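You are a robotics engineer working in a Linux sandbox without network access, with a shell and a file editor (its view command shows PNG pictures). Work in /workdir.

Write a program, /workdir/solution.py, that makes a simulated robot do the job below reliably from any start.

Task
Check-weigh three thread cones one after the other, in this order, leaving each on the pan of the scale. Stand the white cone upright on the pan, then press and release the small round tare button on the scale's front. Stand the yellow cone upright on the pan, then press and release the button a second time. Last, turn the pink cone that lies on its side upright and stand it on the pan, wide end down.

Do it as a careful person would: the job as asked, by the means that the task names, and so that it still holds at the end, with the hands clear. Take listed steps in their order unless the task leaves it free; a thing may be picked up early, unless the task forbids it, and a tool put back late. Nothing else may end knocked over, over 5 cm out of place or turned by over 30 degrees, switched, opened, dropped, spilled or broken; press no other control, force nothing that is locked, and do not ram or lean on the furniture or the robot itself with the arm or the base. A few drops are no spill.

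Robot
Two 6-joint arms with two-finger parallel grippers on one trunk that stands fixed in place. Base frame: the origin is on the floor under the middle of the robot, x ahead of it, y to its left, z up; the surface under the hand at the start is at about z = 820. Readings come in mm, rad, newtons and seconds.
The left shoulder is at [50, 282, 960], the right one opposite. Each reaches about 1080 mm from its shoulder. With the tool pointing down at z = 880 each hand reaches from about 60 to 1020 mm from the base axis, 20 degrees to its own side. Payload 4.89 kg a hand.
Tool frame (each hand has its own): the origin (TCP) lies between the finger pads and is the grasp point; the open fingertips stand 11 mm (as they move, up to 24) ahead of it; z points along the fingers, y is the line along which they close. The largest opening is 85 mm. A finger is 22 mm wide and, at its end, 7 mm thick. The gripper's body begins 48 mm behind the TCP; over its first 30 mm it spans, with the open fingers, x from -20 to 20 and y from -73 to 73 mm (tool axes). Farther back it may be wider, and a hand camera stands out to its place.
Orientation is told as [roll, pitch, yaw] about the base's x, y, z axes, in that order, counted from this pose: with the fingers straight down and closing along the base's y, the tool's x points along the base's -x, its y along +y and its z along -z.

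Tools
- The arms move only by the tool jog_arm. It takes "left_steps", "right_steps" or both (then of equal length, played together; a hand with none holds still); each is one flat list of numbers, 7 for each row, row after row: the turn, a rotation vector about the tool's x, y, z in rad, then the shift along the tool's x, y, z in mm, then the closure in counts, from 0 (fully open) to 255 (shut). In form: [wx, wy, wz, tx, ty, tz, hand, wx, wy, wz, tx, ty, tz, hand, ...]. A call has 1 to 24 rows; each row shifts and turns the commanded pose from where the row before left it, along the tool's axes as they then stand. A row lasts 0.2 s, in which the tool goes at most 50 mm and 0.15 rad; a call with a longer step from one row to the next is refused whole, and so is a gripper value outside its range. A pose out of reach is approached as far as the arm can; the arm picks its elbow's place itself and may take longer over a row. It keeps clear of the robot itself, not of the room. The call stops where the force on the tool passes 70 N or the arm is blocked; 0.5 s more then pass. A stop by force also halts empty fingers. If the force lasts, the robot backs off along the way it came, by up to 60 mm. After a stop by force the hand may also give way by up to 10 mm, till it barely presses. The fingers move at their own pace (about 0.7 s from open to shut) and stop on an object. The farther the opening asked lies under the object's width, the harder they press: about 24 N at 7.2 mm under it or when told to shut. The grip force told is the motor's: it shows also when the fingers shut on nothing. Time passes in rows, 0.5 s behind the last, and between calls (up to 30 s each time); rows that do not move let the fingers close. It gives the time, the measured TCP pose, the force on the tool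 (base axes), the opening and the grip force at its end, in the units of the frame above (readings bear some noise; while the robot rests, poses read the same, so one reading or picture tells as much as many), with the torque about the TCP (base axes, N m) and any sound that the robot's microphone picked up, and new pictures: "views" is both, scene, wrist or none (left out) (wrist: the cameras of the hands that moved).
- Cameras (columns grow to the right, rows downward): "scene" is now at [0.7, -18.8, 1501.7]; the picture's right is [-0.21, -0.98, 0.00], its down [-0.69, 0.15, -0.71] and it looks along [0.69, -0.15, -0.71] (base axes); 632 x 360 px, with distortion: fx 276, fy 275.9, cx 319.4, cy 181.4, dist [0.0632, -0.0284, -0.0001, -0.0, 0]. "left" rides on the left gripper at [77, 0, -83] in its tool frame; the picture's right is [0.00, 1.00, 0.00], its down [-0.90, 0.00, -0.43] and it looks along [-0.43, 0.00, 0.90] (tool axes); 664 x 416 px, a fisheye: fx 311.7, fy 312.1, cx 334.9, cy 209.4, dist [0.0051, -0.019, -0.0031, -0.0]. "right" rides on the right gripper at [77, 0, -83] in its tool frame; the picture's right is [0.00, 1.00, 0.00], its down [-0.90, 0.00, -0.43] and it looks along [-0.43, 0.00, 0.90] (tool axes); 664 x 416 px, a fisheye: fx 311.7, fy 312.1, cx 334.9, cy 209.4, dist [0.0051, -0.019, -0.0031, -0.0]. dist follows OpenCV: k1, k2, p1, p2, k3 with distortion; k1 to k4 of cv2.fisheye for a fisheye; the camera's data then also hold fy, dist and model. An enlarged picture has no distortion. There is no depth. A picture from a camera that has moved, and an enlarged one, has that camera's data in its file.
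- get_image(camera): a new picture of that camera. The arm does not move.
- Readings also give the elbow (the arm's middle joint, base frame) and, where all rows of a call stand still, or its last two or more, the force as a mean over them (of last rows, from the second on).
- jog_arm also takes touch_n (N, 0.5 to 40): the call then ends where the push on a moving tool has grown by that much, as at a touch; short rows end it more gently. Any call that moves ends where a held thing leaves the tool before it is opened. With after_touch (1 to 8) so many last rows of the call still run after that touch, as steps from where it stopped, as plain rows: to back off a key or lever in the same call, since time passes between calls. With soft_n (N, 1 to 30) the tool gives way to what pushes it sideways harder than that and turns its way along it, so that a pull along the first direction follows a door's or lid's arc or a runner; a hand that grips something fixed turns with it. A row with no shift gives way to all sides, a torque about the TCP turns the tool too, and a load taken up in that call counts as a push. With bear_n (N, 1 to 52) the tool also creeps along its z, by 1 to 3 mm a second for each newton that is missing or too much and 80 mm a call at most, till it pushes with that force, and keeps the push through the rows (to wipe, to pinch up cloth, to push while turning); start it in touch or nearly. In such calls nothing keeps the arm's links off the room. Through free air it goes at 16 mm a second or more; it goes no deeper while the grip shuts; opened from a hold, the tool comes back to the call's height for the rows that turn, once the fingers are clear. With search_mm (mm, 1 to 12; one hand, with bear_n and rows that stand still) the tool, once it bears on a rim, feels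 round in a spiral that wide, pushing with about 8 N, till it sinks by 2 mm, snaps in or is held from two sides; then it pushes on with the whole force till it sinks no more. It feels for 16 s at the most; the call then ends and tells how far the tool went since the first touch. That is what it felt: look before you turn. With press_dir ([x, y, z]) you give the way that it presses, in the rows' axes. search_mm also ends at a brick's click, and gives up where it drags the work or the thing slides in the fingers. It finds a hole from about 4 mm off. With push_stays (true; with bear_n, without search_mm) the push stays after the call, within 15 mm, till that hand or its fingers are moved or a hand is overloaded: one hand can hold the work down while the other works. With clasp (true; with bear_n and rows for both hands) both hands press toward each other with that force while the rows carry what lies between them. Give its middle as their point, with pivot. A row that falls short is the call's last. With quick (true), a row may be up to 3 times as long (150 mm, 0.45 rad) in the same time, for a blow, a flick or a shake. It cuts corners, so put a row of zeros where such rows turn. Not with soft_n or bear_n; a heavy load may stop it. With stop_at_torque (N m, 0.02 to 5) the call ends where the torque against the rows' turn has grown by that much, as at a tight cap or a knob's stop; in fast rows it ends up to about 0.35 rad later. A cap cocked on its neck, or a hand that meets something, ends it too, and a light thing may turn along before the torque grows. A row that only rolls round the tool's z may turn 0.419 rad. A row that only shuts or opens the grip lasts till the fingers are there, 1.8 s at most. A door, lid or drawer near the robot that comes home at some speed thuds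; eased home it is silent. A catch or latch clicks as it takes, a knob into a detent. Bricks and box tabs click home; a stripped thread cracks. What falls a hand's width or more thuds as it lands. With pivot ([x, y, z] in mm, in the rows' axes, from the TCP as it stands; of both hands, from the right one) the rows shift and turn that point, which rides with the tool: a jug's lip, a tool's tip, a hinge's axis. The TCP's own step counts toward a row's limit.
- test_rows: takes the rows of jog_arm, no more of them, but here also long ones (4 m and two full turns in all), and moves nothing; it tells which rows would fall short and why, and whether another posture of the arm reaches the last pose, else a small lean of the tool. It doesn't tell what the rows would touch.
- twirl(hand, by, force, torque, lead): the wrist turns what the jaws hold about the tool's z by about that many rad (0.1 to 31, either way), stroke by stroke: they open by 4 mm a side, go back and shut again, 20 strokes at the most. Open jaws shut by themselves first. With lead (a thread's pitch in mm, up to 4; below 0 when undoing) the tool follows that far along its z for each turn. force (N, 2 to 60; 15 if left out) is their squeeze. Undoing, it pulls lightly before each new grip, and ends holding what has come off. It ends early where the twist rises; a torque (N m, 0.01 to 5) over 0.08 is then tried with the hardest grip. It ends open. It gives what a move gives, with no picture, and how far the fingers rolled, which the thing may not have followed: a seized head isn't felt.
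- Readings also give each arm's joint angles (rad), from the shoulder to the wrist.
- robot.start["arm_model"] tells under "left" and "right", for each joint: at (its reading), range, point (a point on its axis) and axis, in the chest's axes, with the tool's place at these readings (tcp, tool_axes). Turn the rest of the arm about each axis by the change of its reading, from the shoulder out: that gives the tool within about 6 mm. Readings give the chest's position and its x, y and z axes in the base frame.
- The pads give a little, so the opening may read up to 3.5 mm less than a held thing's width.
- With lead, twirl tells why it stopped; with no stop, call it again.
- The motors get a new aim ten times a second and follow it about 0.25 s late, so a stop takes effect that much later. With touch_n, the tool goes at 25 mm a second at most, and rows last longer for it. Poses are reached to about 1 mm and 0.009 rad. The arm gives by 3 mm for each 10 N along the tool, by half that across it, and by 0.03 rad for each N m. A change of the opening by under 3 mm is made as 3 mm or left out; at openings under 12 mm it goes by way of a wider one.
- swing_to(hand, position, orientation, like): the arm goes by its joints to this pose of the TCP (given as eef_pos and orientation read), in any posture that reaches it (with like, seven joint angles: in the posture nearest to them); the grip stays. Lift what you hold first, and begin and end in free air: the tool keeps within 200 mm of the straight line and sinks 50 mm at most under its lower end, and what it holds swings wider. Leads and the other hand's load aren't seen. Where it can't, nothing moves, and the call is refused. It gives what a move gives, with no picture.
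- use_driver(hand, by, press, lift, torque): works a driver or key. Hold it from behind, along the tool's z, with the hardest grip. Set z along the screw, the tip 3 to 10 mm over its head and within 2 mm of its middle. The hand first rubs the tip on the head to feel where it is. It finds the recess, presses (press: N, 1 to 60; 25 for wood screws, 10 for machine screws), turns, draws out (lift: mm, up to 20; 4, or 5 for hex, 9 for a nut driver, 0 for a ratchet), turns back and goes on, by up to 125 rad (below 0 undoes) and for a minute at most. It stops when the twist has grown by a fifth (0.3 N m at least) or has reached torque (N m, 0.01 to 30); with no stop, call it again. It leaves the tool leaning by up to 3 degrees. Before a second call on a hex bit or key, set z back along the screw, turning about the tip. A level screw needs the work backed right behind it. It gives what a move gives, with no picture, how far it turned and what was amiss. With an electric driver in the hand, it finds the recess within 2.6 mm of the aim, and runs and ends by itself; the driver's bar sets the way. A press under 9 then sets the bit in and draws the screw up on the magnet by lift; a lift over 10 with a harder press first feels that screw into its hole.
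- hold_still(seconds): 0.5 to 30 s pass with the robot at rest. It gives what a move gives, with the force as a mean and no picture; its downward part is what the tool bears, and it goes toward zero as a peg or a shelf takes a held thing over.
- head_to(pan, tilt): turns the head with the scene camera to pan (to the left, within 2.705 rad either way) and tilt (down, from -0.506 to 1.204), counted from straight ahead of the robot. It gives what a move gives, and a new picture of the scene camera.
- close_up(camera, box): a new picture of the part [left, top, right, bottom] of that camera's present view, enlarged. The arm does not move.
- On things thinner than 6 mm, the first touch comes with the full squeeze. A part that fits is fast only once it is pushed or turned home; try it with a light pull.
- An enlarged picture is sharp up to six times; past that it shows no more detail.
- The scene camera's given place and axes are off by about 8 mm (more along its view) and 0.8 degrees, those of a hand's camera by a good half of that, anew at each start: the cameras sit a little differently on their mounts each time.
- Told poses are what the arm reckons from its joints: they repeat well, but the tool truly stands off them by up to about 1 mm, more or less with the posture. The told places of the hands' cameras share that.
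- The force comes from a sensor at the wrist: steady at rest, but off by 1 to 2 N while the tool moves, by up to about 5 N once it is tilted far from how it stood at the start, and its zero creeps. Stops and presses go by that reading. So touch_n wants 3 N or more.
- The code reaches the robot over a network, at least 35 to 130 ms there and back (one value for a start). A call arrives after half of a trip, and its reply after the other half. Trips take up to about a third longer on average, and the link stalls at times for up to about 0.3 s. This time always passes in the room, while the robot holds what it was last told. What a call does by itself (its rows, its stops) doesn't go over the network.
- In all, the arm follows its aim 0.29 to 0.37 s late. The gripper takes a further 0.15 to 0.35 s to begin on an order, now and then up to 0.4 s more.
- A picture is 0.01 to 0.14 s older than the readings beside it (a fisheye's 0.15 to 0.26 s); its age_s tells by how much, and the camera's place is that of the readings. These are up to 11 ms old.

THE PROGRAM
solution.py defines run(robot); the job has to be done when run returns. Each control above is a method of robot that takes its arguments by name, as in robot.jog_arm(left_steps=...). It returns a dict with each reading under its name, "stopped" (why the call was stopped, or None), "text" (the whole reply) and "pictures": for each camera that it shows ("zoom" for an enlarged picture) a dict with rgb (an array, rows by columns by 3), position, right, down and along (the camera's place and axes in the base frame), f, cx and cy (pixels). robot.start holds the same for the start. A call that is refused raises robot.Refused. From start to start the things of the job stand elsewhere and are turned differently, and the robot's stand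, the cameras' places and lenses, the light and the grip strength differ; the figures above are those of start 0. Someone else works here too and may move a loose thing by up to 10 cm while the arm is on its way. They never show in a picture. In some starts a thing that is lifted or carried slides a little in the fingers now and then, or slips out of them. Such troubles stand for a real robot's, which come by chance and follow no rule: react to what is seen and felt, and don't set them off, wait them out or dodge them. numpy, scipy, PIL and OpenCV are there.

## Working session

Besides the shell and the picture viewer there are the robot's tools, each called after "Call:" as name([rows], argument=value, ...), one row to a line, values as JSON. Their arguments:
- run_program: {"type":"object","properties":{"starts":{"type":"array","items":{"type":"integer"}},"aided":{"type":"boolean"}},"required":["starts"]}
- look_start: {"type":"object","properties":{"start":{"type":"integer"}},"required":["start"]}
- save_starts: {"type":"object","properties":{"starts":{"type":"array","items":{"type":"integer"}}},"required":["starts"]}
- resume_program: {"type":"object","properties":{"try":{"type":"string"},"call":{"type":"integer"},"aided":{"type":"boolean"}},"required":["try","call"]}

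Start 0 reads:
time_s: 0.0
left_eef_pos: [565.1, 250.3, 1153.9]
left_orientation: [0.0, 0.002, -0.002]
left_contact_force: [0.0, 0.0, 0.0]
left_moment: [0.0, 0.0, 0.0]
left_gripper_width: 85.2
left_finger_force: 0.0
left_joint angles: [0.07, 0.058, 0.0, 1.484, 1.539, 1.571, 0.068]
left_elbow: [84.1, 411.0, 1383.9]
right_eef_pos: [459.3, -118.4, 1225.3]
right_orientation: [0.0, 0.0, -0.002]
right_contact_force: [0.0, 0.0, 0.0]
right_moment: [0.0, 0.0, 0.0]
right_gripper_width: 85.2
right_finger_force: 0.2
right_joint angles: [0.375, -0.002, 0.0, 1.361, 1.358, 1.571, 0.377]
right_elbow: [56.2, -414.0, 1385.0]
chest position: [-0.1, 0.2, 960.1]
chest axes: [[1.0, -0.0004, 0.0], [0.0004, 1.0, 0.0], [0.0, 0.0, 1.0]]
head pan, tilt: [-0.213, 0.784]
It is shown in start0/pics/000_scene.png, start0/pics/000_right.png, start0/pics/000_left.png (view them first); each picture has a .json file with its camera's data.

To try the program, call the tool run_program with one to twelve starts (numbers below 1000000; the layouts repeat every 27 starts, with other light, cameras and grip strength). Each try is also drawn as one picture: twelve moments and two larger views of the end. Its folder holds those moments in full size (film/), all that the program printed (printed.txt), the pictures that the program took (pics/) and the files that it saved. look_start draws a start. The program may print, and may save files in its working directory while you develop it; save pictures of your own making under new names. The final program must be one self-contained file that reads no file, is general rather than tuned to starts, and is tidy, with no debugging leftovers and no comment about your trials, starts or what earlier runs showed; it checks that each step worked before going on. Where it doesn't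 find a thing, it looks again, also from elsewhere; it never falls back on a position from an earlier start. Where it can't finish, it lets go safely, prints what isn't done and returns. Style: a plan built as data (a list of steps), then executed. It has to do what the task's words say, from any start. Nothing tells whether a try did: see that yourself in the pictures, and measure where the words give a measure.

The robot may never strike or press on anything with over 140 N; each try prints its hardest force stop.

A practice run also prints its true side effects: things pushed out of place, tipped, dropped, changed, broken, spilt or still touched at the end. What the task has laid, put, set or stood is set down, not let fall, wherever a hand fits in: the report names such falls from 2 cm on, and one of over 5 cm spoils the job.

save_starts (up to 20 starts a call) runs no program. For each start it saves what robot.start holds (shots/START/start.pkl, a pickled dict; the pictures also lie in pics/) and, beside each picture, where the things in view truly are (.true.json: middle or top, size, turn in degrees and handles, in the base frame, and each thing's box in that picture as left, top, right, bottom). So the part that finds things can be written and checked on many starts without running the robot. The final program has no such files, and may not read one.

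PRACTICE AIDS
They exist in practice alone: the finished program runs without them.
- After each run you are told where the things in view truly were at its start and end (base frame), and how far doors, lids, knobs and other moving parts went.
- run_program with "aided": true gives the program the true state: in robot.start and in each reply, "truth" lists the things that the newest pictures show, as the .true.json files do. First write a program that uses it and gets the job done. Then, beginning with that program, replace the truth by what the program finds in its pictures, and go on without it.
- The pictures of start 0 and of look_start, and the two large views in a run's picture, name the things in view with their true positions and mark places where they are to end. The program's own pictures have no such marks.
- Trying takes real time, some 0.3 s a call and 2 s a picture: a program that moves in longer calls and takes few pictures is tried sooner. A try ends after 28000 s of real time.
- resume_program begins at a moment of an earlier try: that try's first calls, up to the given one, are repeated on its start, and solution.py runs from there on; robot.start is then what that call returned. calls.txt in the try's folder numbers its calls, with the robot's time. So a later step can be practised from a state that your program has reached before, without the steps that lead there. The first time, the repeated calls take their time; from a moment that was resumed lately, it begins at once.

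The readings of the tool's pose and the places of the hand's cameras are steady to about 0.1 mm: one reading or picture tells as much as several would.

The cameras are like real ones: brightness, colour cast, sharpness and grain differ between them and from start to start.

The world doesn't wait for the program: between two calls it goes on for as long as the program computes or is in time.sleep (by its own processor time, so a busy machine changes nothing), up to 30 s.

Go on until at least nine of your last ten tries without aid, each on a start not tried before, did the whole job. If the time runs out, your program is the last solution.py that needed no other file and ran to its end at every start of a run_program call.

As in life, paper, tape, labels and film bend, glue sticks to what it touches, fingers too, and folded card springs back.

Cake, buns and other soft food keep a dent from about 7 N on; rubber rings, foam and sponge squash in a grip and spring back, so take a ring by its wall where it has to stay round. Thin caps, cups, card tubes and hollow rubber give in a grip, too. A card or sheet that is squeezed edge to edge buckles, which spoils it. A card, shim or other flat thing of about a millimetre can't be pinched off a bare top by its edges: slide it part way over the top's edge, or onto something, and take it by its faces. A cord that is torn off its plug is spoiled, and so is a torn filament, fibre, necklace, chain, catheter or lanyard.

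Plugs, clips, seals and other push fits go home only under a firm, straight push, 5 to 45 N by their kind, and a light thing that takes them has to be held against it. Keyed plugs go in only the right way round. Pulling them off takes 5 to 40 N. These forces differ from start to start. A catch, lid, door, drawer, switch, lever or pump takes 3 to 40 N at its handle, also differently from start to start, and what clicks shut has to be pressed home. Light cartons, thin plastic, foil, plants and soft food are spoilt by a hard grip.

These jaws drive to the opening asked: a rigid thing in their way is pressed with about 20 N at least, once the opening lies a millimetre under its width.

```bash
cd /workdir; ls -laR . | head -50; cat start0/pics/*.json; nproc; python3 -c "import cv2, scipy, numpy; print(cv2.__version__, scipy.__version__, numpy.__version__)"; python3 --version
```

```text
.:
total 16
drwxr-xr-x  4 agent agent 4096 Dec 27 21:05 .
drwxr-xr-x 22 root  root  4096 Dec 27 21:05 ..
drwxr-xr-x  2 agent agent 4096 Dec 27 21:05 pics
drwxr-xr-x  3 agent agent 4096 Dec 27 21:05 start0

./pics:
total 8
drwxr-xr-x 2 agent agent 4096 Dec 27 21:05 .
drwxr-xr-x 4 agent agent 4096 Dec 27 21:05 ..

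./start0:
total 12
drwxr-xr-x 3 agent agent 4096 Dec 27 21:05 .
drwxr-xr-x 4 agent agent 4096 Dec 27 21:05 ..
drwxr-xr-x 2 agent agent 4096 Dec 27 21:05 pics

./start0/pics:
total 1088
drwxr-xr-x 2 agent agent   4096 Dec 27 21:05 .
drwxr-xr-x 3 agent agent   4096 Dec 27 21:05 ..
-rw-r--r-- 1 agent agent    269 Jan  1  1970 000_left.json
-rw-r--r-- 1 agent agent 399244 Jan  1  1970 000_left.png
-rw-r--r-- 1 agent agent    269 Jan  1  1970 000_right.json
-rw-r--r-- 1 agent agent 357058 Jan  1  1970 000_right.png
-rw-r--r-- 1 agent agent    271 Jan  1  1970 000_scene.json
-rw-r--r-- 1 agent agent 329772 Jan  1  1970 000_scene.png
{"position": [488.6, 250.9, 1236.6], "right": [-0.0009, 1.0, -0.0006], "down": [0.9032, 0.0011, 0.4293], "along": [0.4293, -0.0001, -0.9032], "f": 311.7, "cx": 334.9, "cy": 209.4, "fy": 312.1, "dist": [0.0051, -0.019, -0.0031, -0.0], "model": "fisheye", "age_s": 0.203}{"position": [382.7, -118.8, 1307.7], "right": [-0.001, 1.0, -0.0007], "down": [0.9026, 0.0013, 0.4303], "along": [0.4303, -0.0002, -0.9026], "f": 311.7, "cx": 334.9, "cy": 209.4, "fy": 312.1, "dist": [0.0051, -0.019, -0.0031, -0.0], "model": "fisheye", "age_s": 0.173}{"position": [0.7, -18.8, 1501.7], "right": [-0.2118, -0.9773, 0.0], "down": [-0.6904, 0.1496, -0.7078], "along": [0.6917, -0.1499, -0.7064], "f": 276.0, "cx": 319.4, "cy": 181.4, "fy": 275.9, "dist": [0.0632, -0.0284, -0.0001, -0.0, 0], "model": "radial", "age_s": 0.02}2
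4.12.0 1.16.1 2.3.5
Python 3.13.15
```

View /workdir/start0/pics/000_scene.png

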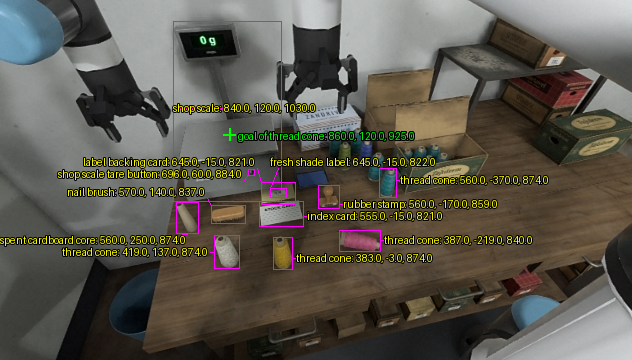

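View /workdir/start0/pics/000_right.png

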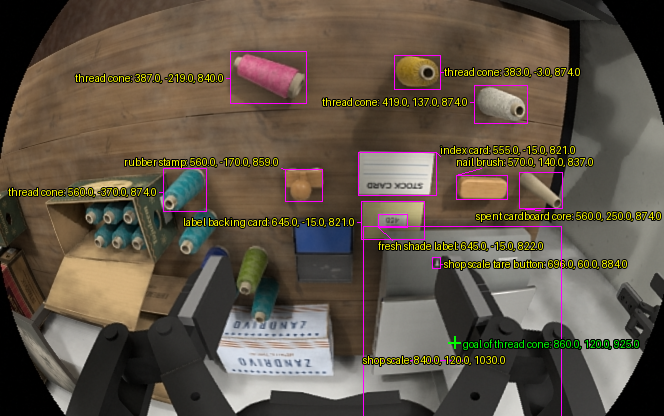

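View /workdir/start0/pics/000_left.png

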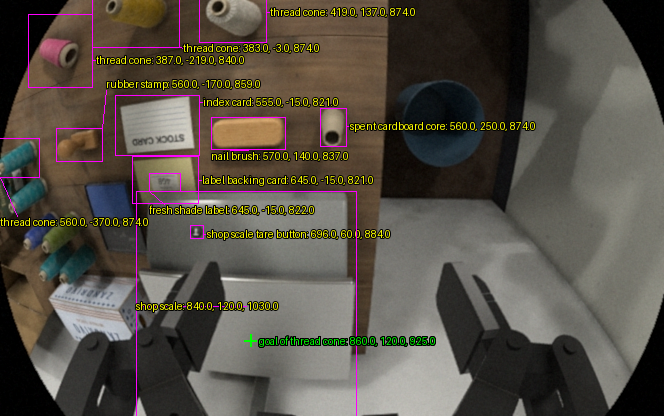

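Call:
save_starts(starts=[0,1,2,3,4,5,6,7,8,9,10,11,12,13])

```text
shots/0: start.pkl, pics/000_scene.true.json, pics/000_right.true.json, pics/000_left.true.json
shots/1: start.pkl, pics/000_scene.true.json, pics/000_right.true.json, pics/000_left.true.json
shots/2: start.pkl, pics/000_scene.true.json, pics/000_right.true.json, pics/000_left.true.json
shots/3: start.pkl, pics/000_scene.true.json, pics/000_right.true.json, pics/000_left.true.json
shots/4: start.pkl, pics/000_scene.true.json, pics/000_right.true.json, pics/000_left.true.json
shots/5: start.pkl, pics/000_scene.true.json, pics/000_right.true.json, pics/000_left.true.json
shots/6: start.pkl, pics/000_scene.true.json, pics/000_right.true.json, pics/000_left.true.json
shots/7: start.pkl, pics/000_scene.true.json, pics/000_right.true.json, pics/000_left.true.json
shots/8: start.pkl, pics/000_scene.true.json, pics/000_right.true.json, pics/000_left.true.json
shots/9: start.pkl, pics/000_scene.true.json, pics/000_right.true.json, pics/000_left.true.json
shots/10: start.pkl, pics/000_scene.true.json, pics/000_right.true.json, pics/000_left.true.json
shots/11: start.pkl, pics/000_scene.true.json, pics/000_right.true.json, pics/000_left.true.json
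shots/12: start.pkl, pics/000_scene.true.json, pics/000_right.true.json, pics/000_left.true.json
shots/13: start.pkl, pics/000_scene.true.json, pics/000_right.true.json, pics/000_left.true.json
```

```bash
cd /workdir; ls shots/0 shots/0/pics; cat shots/0/pics/000_scene.true.json; echo; python3 -c "
import pickle
d=pickle.load(open('shots/0/start.pkl','rb'))
for k,v in d.items():
    if k=='pictures':
        for c,p in v.items(): print(c,{kk:(vv.shape if hasattr(vv,'shape') and vv.ndim==3 else vv) for kk,vv in p.items()})
    else: print(k,':',v)
"
```

```text
shots/0:
pics
start.pkl

shots/0/pics:
000_left.json
000_left.png
000_left.true.json
000_right.json
000_right.png
000_right.true.json
000_scene.json
000_scene.png
000_scene.true.json
{"time_s": 0.0, "things": [{"name": "thread cone", "centre": [419.0, 137.0, 874.0], "size": [48.0, 48.0, 108.0], "yaw": 43.0, "tilt": 0, "foot_top_z": [820.0, 928.0], "box": [214, 235, 239, 268]}, {"name": "shop scale pan", "top": [860.0, 120.0, 925.0], "size": [296.0, 220.0], "yaw": -90.0}, {"name": "shop scale tare button", "centre": [696.0, 60.0, 884.0], "handles": [[696.0, 60.0, 886.0]], "moves": "slides", "axis": [0.51, 0.0, -0.86], "now": -0.0, "shut_open": [0.0, 2.0], "box": [248, 169, 254, 175]}, {"name": "thread cone", "centre": [383.0, -3.0, 874.0], "size": [48.0, 48.0, 108.0], "yaw": 41.0, "tilt": 0, "foot_top_z": [820.0, 928.0], "box": [273, 237, 292, 269]}, {"name": "thread cone", "centre": [387.0, -219.0, 840.0], "size": [48.0, 48.0, 108.0], "yaw": 180.0, "tilt": 94, "foot_top_z": [809.0, 872.0], "box": [339, 230, 380, 251]}, {"name": "spent cardboard core", "centre": [560.0, 250.0, 874.0], "size": [33.0, 33.0, 108.0], "yaw": 180.0, "tilt": 0, "foot_top_z": [820.0, 928.0], "box": [176, 202, 198, 233]}, {"name": "nail brush",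 "centre": [570.0, 140.0, 837.0], "size": [95.0, 36.0, 34.0], "yaw": -90.0, "tilt": 0, "foot_top_z": [820.0, 854.0], "box": [211, 205, 245, 223]}, {"name": "rubber stamp", "centre": [560.0, -170.0, 859.0], "size": [62.0, 32.0, 78.0], "yaw": -90.0, "tilt": 0, "foot_top_z": [820.0, 898.0], "handles": [[560.0, -170.0, 881.0]], "box": [318, 185, 339, 208]}, {"name": "shop scale", "centre": [840.0, 120.0, 1030.0], "size": [320.0, 360.0, 420.0], "yaw": -90.0, "tilt": 0, "foot_top_z": [820.0, 1240.0], "box": [173, 21, 281, 201]}, {"name": "index card", "centre": [555.0, -15.0, 821.0], "size": [127.0, 76.0, 2.0], "yaw": -90.0, "tilt": 0, "foot_top_z": [820.0, 822.0], "box": [259, 201, 303, 226]}, {"name": "fresh shade label", "centre": [645.0, -15.0, 822.0], "size": [52.0, 28.0, 0.0], "yaw": -90.0, "tilt": 0, "foot_top_z": [821.0, 822.0], "box": [270, 188, 286, 197]}, {"name": "label backing card", "centre": [645.0, -15.0, 821.0], "size": [75.0, 110.0, 2.0], "yaw": 180.0, "tilt": 0, "foot_top_z": [820.0, 821.0], "box": [261, 182, 295, 204]}, {"name": "thread cone", "centre": [560.0, -370.0, 874.0], "size": [48.0, 48.0, 108.0], "yaw": 180.0, "tilt": 0, "foot_top_z": [820.0, 928.0], "box": [379, 168, 396, 197]}]}
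stopped : None
text : time_s: 0.0
left_eef_pos: [565.1, 250.3, 1153.9]
left_orientation: [0.0, 0.002, -0.002]
left_contact_force: [0.0, 0.0, 0.0]
left_moment: [0.0, 0.0, 0.0]
left_gripper_width: 85.2
left_finger_force: 0.0
left_joint angles: [0.07, 0.058, 0.0, 1.484, 1.539, 1.571, 0.068]
left_elbow: [84.1, 411.0, 1383.9]
right_eef_pos: [459.3, -118.4, 1225.3]
right_orientation: [0.0, 0.0, -0.002]
right_contact_force: [0.0, 0.0, 0.0]
right_moment: [0.0, 0.0, 0.0]
right_gripper_width: 85.2
right_finger_force: 0.2
right_joint angles: [0.375, -0.002, 0.0, 1.361, 1.358, 1.571, 0.377]
right_elbow: [56.2, -414.0, 1385.0]
chest position: [-0.1, 0.2, 960.1]
chest axes: [[1.0, -0.0004, 0.0], [0.0004, 1.0, 0.0], [0.0, 0.0, 1.0]]
head pan, tilt: [-0.213, 0.784]
time_s : 0.0
left_eef_pos : [565.1, 250.3, 1153.9]
left_orientation : [0.0, 0.002, -0.002]
left_contact_force : [0.0, 0.0, 0.0]
left_moment : [0.0, 0.0, 0.0]
left_gripper_width : 85.2
left_finger_force : 0.0
left_joint angles : [0.07, 0.058, 0.0, 1.484, 1.539, 1.571, 0.068]
left_elbow : [84.1, 411.0, 1383.9]
right_eef_pos : [459.3, -118.4, 1225.3]
right_orientation : [0.0, 0.0, -0.002]
right_contact_force : [0.0, 0.0, 0.0]
right_moment : [0.0, 0.0, 0.0]
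right_gripper_width : 85.2
right_finger_force : 0.2
right_joint angles : [0.375, -0.002, 0.0, 1.361, 1.358, 1.571, 0.377]
right_elbow : [56.2, -414.0, 1385.0]
chest position : [-0.1, 0.2, 960.1]
chest axes : [[1.0, -0.0004, 0.0], [0.0004, 1.0, 0.0], [0.0, 0.0, 1.0]]
head pan, tilt : [-0.213, 0.784]
scene {'position': array([ 7.0000e-01, -1.8800e+01,  1.5017e+03]), 'right': array([-0.2118, -0.9773,  0.    ]), 'down': array([-0.6904,  0.1496, -0.7078]), 'along': array([ 0.6917, -0.1499, -0.7064]), 'f': 276.0, 'cx': 319.4, 'cy': 181.4, 'fy': 275.9, 'dist': array([ 0.0632, -0.0284, -0.0001, -0.    ,  0.    ]), 'model': 'radial', 'age_s': 0.02, 'rgb': (360, 632, 3)}
right {'position': array([ 382.7, -118.8, 1307.7]), 'right': array([-1.e-03,  1.e+00, -7.e-04]), 'down': array([0.9026, 0.0013, 0.4303]), 'along': array([ 4.303e-01, -2.000e-04, -9.026e-01]), 'f': 311.7, 'cx': 334.9, 'cy': 209.4, 'fy': 312.1, 'dist': array([ 0.0051, -0.019 , -0.0031, -0.    ]), 'model': 'fisheye', 'age_s': 0.173, 'rgb': (416, 664, 3)}
left {'position': array([ 488.6,  250.9, 1236.6]), 'right': array([-9.e-04,  1.e+00, -6.e-04]), 'down': array([0.9032, 0.0011, 0.4293]), 'along': array([ 4.293e-01, -1.000e-04, -9.032e-01]), 'f': 311.7, 'cx': 334.9, 'cy': 209.4, 'fy': 312.1, 'dist': array([ 0.0051, -0.019 , -0.0031, -0.    ]), 'model': 'fisheye', 'age_s': 0.203, 'rgb': (416, 664, 3)}
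arm_model : {'left': {'at': [0.06912, 0.0569, 0.0, 1.4837, 1.53903, 1.5708, 0.06824], 'range': [[-2.96706, 2.96706], [-1.65806, 1.95477], [0.0, 0.0], [0.03491, 2.86234], [-1.15192, 4.76475], [-2.96706, 2.96706], [-3.05433, 3.05433]], 'point': [[60.0, 420.0, 0.0], [50.5, 282.3, 0.0], [50.5, 282.3, 0.0], [83.6, 411.3, 424.3], [474.5, 384.3, 436.1], [465.7, 257.6, 436.1], [565.3, 250.7, 336.0]], 'axis': [[0.0, 0.0, -1.0], [0.0691, 0.9976, 0.0], [0.0, 0.0, 0.0], [0.0691, 0.9976, 0.0], [-0.0691, -0.9976, 0.0], [0.9976, -0.0691, -0.0016], [0.0016, 0.0, 1.0]], 'slides': [False, False, False, False, False, False, False], 'tcp': [565.1, 250.7, 193.9], 'tool_axes': [[-1.0, 0.001, 0.0016], [0.001, 1.0, 0.0], [-0.0016, 0.0, -1.0]]}, 'right': {'at': [0.37577, -0.00209, 0.0, 1.36083, 1.35839, 1.57097, 0.37682], 'range': [[-2.96706, 2.96706], [-1.65806, 1.95477], [0.0, 0.0], [0.03491, 2.86234], [-1.15192, 4.76475], [-2.96706, 2.96706], [-3.05433, 3.05433]], 'point': [[60.0, -420.0, 0.0], [9.4, -291.6, 0.0], [9.4, -291.6, 0.0], [56.6, -413.8, 425.0], [413.1, -273.2, 507.5], [366.5, -155.0, 507.5], [459.5, -118.4, 407.4]], 'axis': [[0.0, 0.0, 1.0], [-0.367, 0.9302, 0.0], [0.0, 0.0, 0.0], [-0.367, 0.9302, 0.0], [0.367, -0.9302, 0.0], [-0.9302, -0.367, 0.0004], [-0.0003, -0.0002, -1.0]], 'slides': [False, False, False, False, False, False, False], 'tcp': [459.4, -118.4, 265.4], 'tool_axes': [[-1.0, 0.0011, 0.0003], [0.0011, 1.0, -0.0002], [-0.0003, -0.0002, -1.0]]}}
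```

Call:
save_starts(starts=[14,15,16,17,18,19,20,21,22,23,24,25,26])

```text
shots/14: start.pkl, pics/000_scene.true.json, pics/000_right.true.json, pics/000_left.true.json
shots/15: start.pkl, pics/000_scene.true.json, pics/000_right.true.json, pics/000_left.true.json
shots/16: start.pkl, pics/000_scene.true.json, pics/000_right.true.json, pics/000_left.true.json
shots/17: start.pkl, pics/000_scene.true.json, pics/000_right.true.json, pics/000_left.true.json
shots/18: start.pkl, pics/000_scene.true.json, pics/000_right.true.json, pics/000_left.true.json
shots/19: start.pkl, pics/000_scene.true.json, pics/000_right.true.json, pics/000_left.true.json
shots/20: start.pkl, pics/000_scene.true.json, pics/000_right.true.json, pics/000_left.true.json
shots/21: start.pkl, pics/000_scene.true.json, pics/000_right.true.json, pics/000_left.true.json
shots/22: start.pkl, pics/000_scene.true.json, pics/000_right.true.json, pics/000_left.true.json
shots/23: start.pkl, pics/000_scene.true.json, pics/000_right.true.json, pics/000_left.true.json
shots/24: start.pkl, pics/000_scene.true.json, pics/000_right.true.json, pics/000_left.true.json
shots/25: start.pkl, pics/000_scene.true.json, pics/000_right.true.json, pics/000_left.true.json
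shots/26: start.pkl, pics/000_scene.true.json, pics/000_right.true.json, pics/000_left.true.json
```

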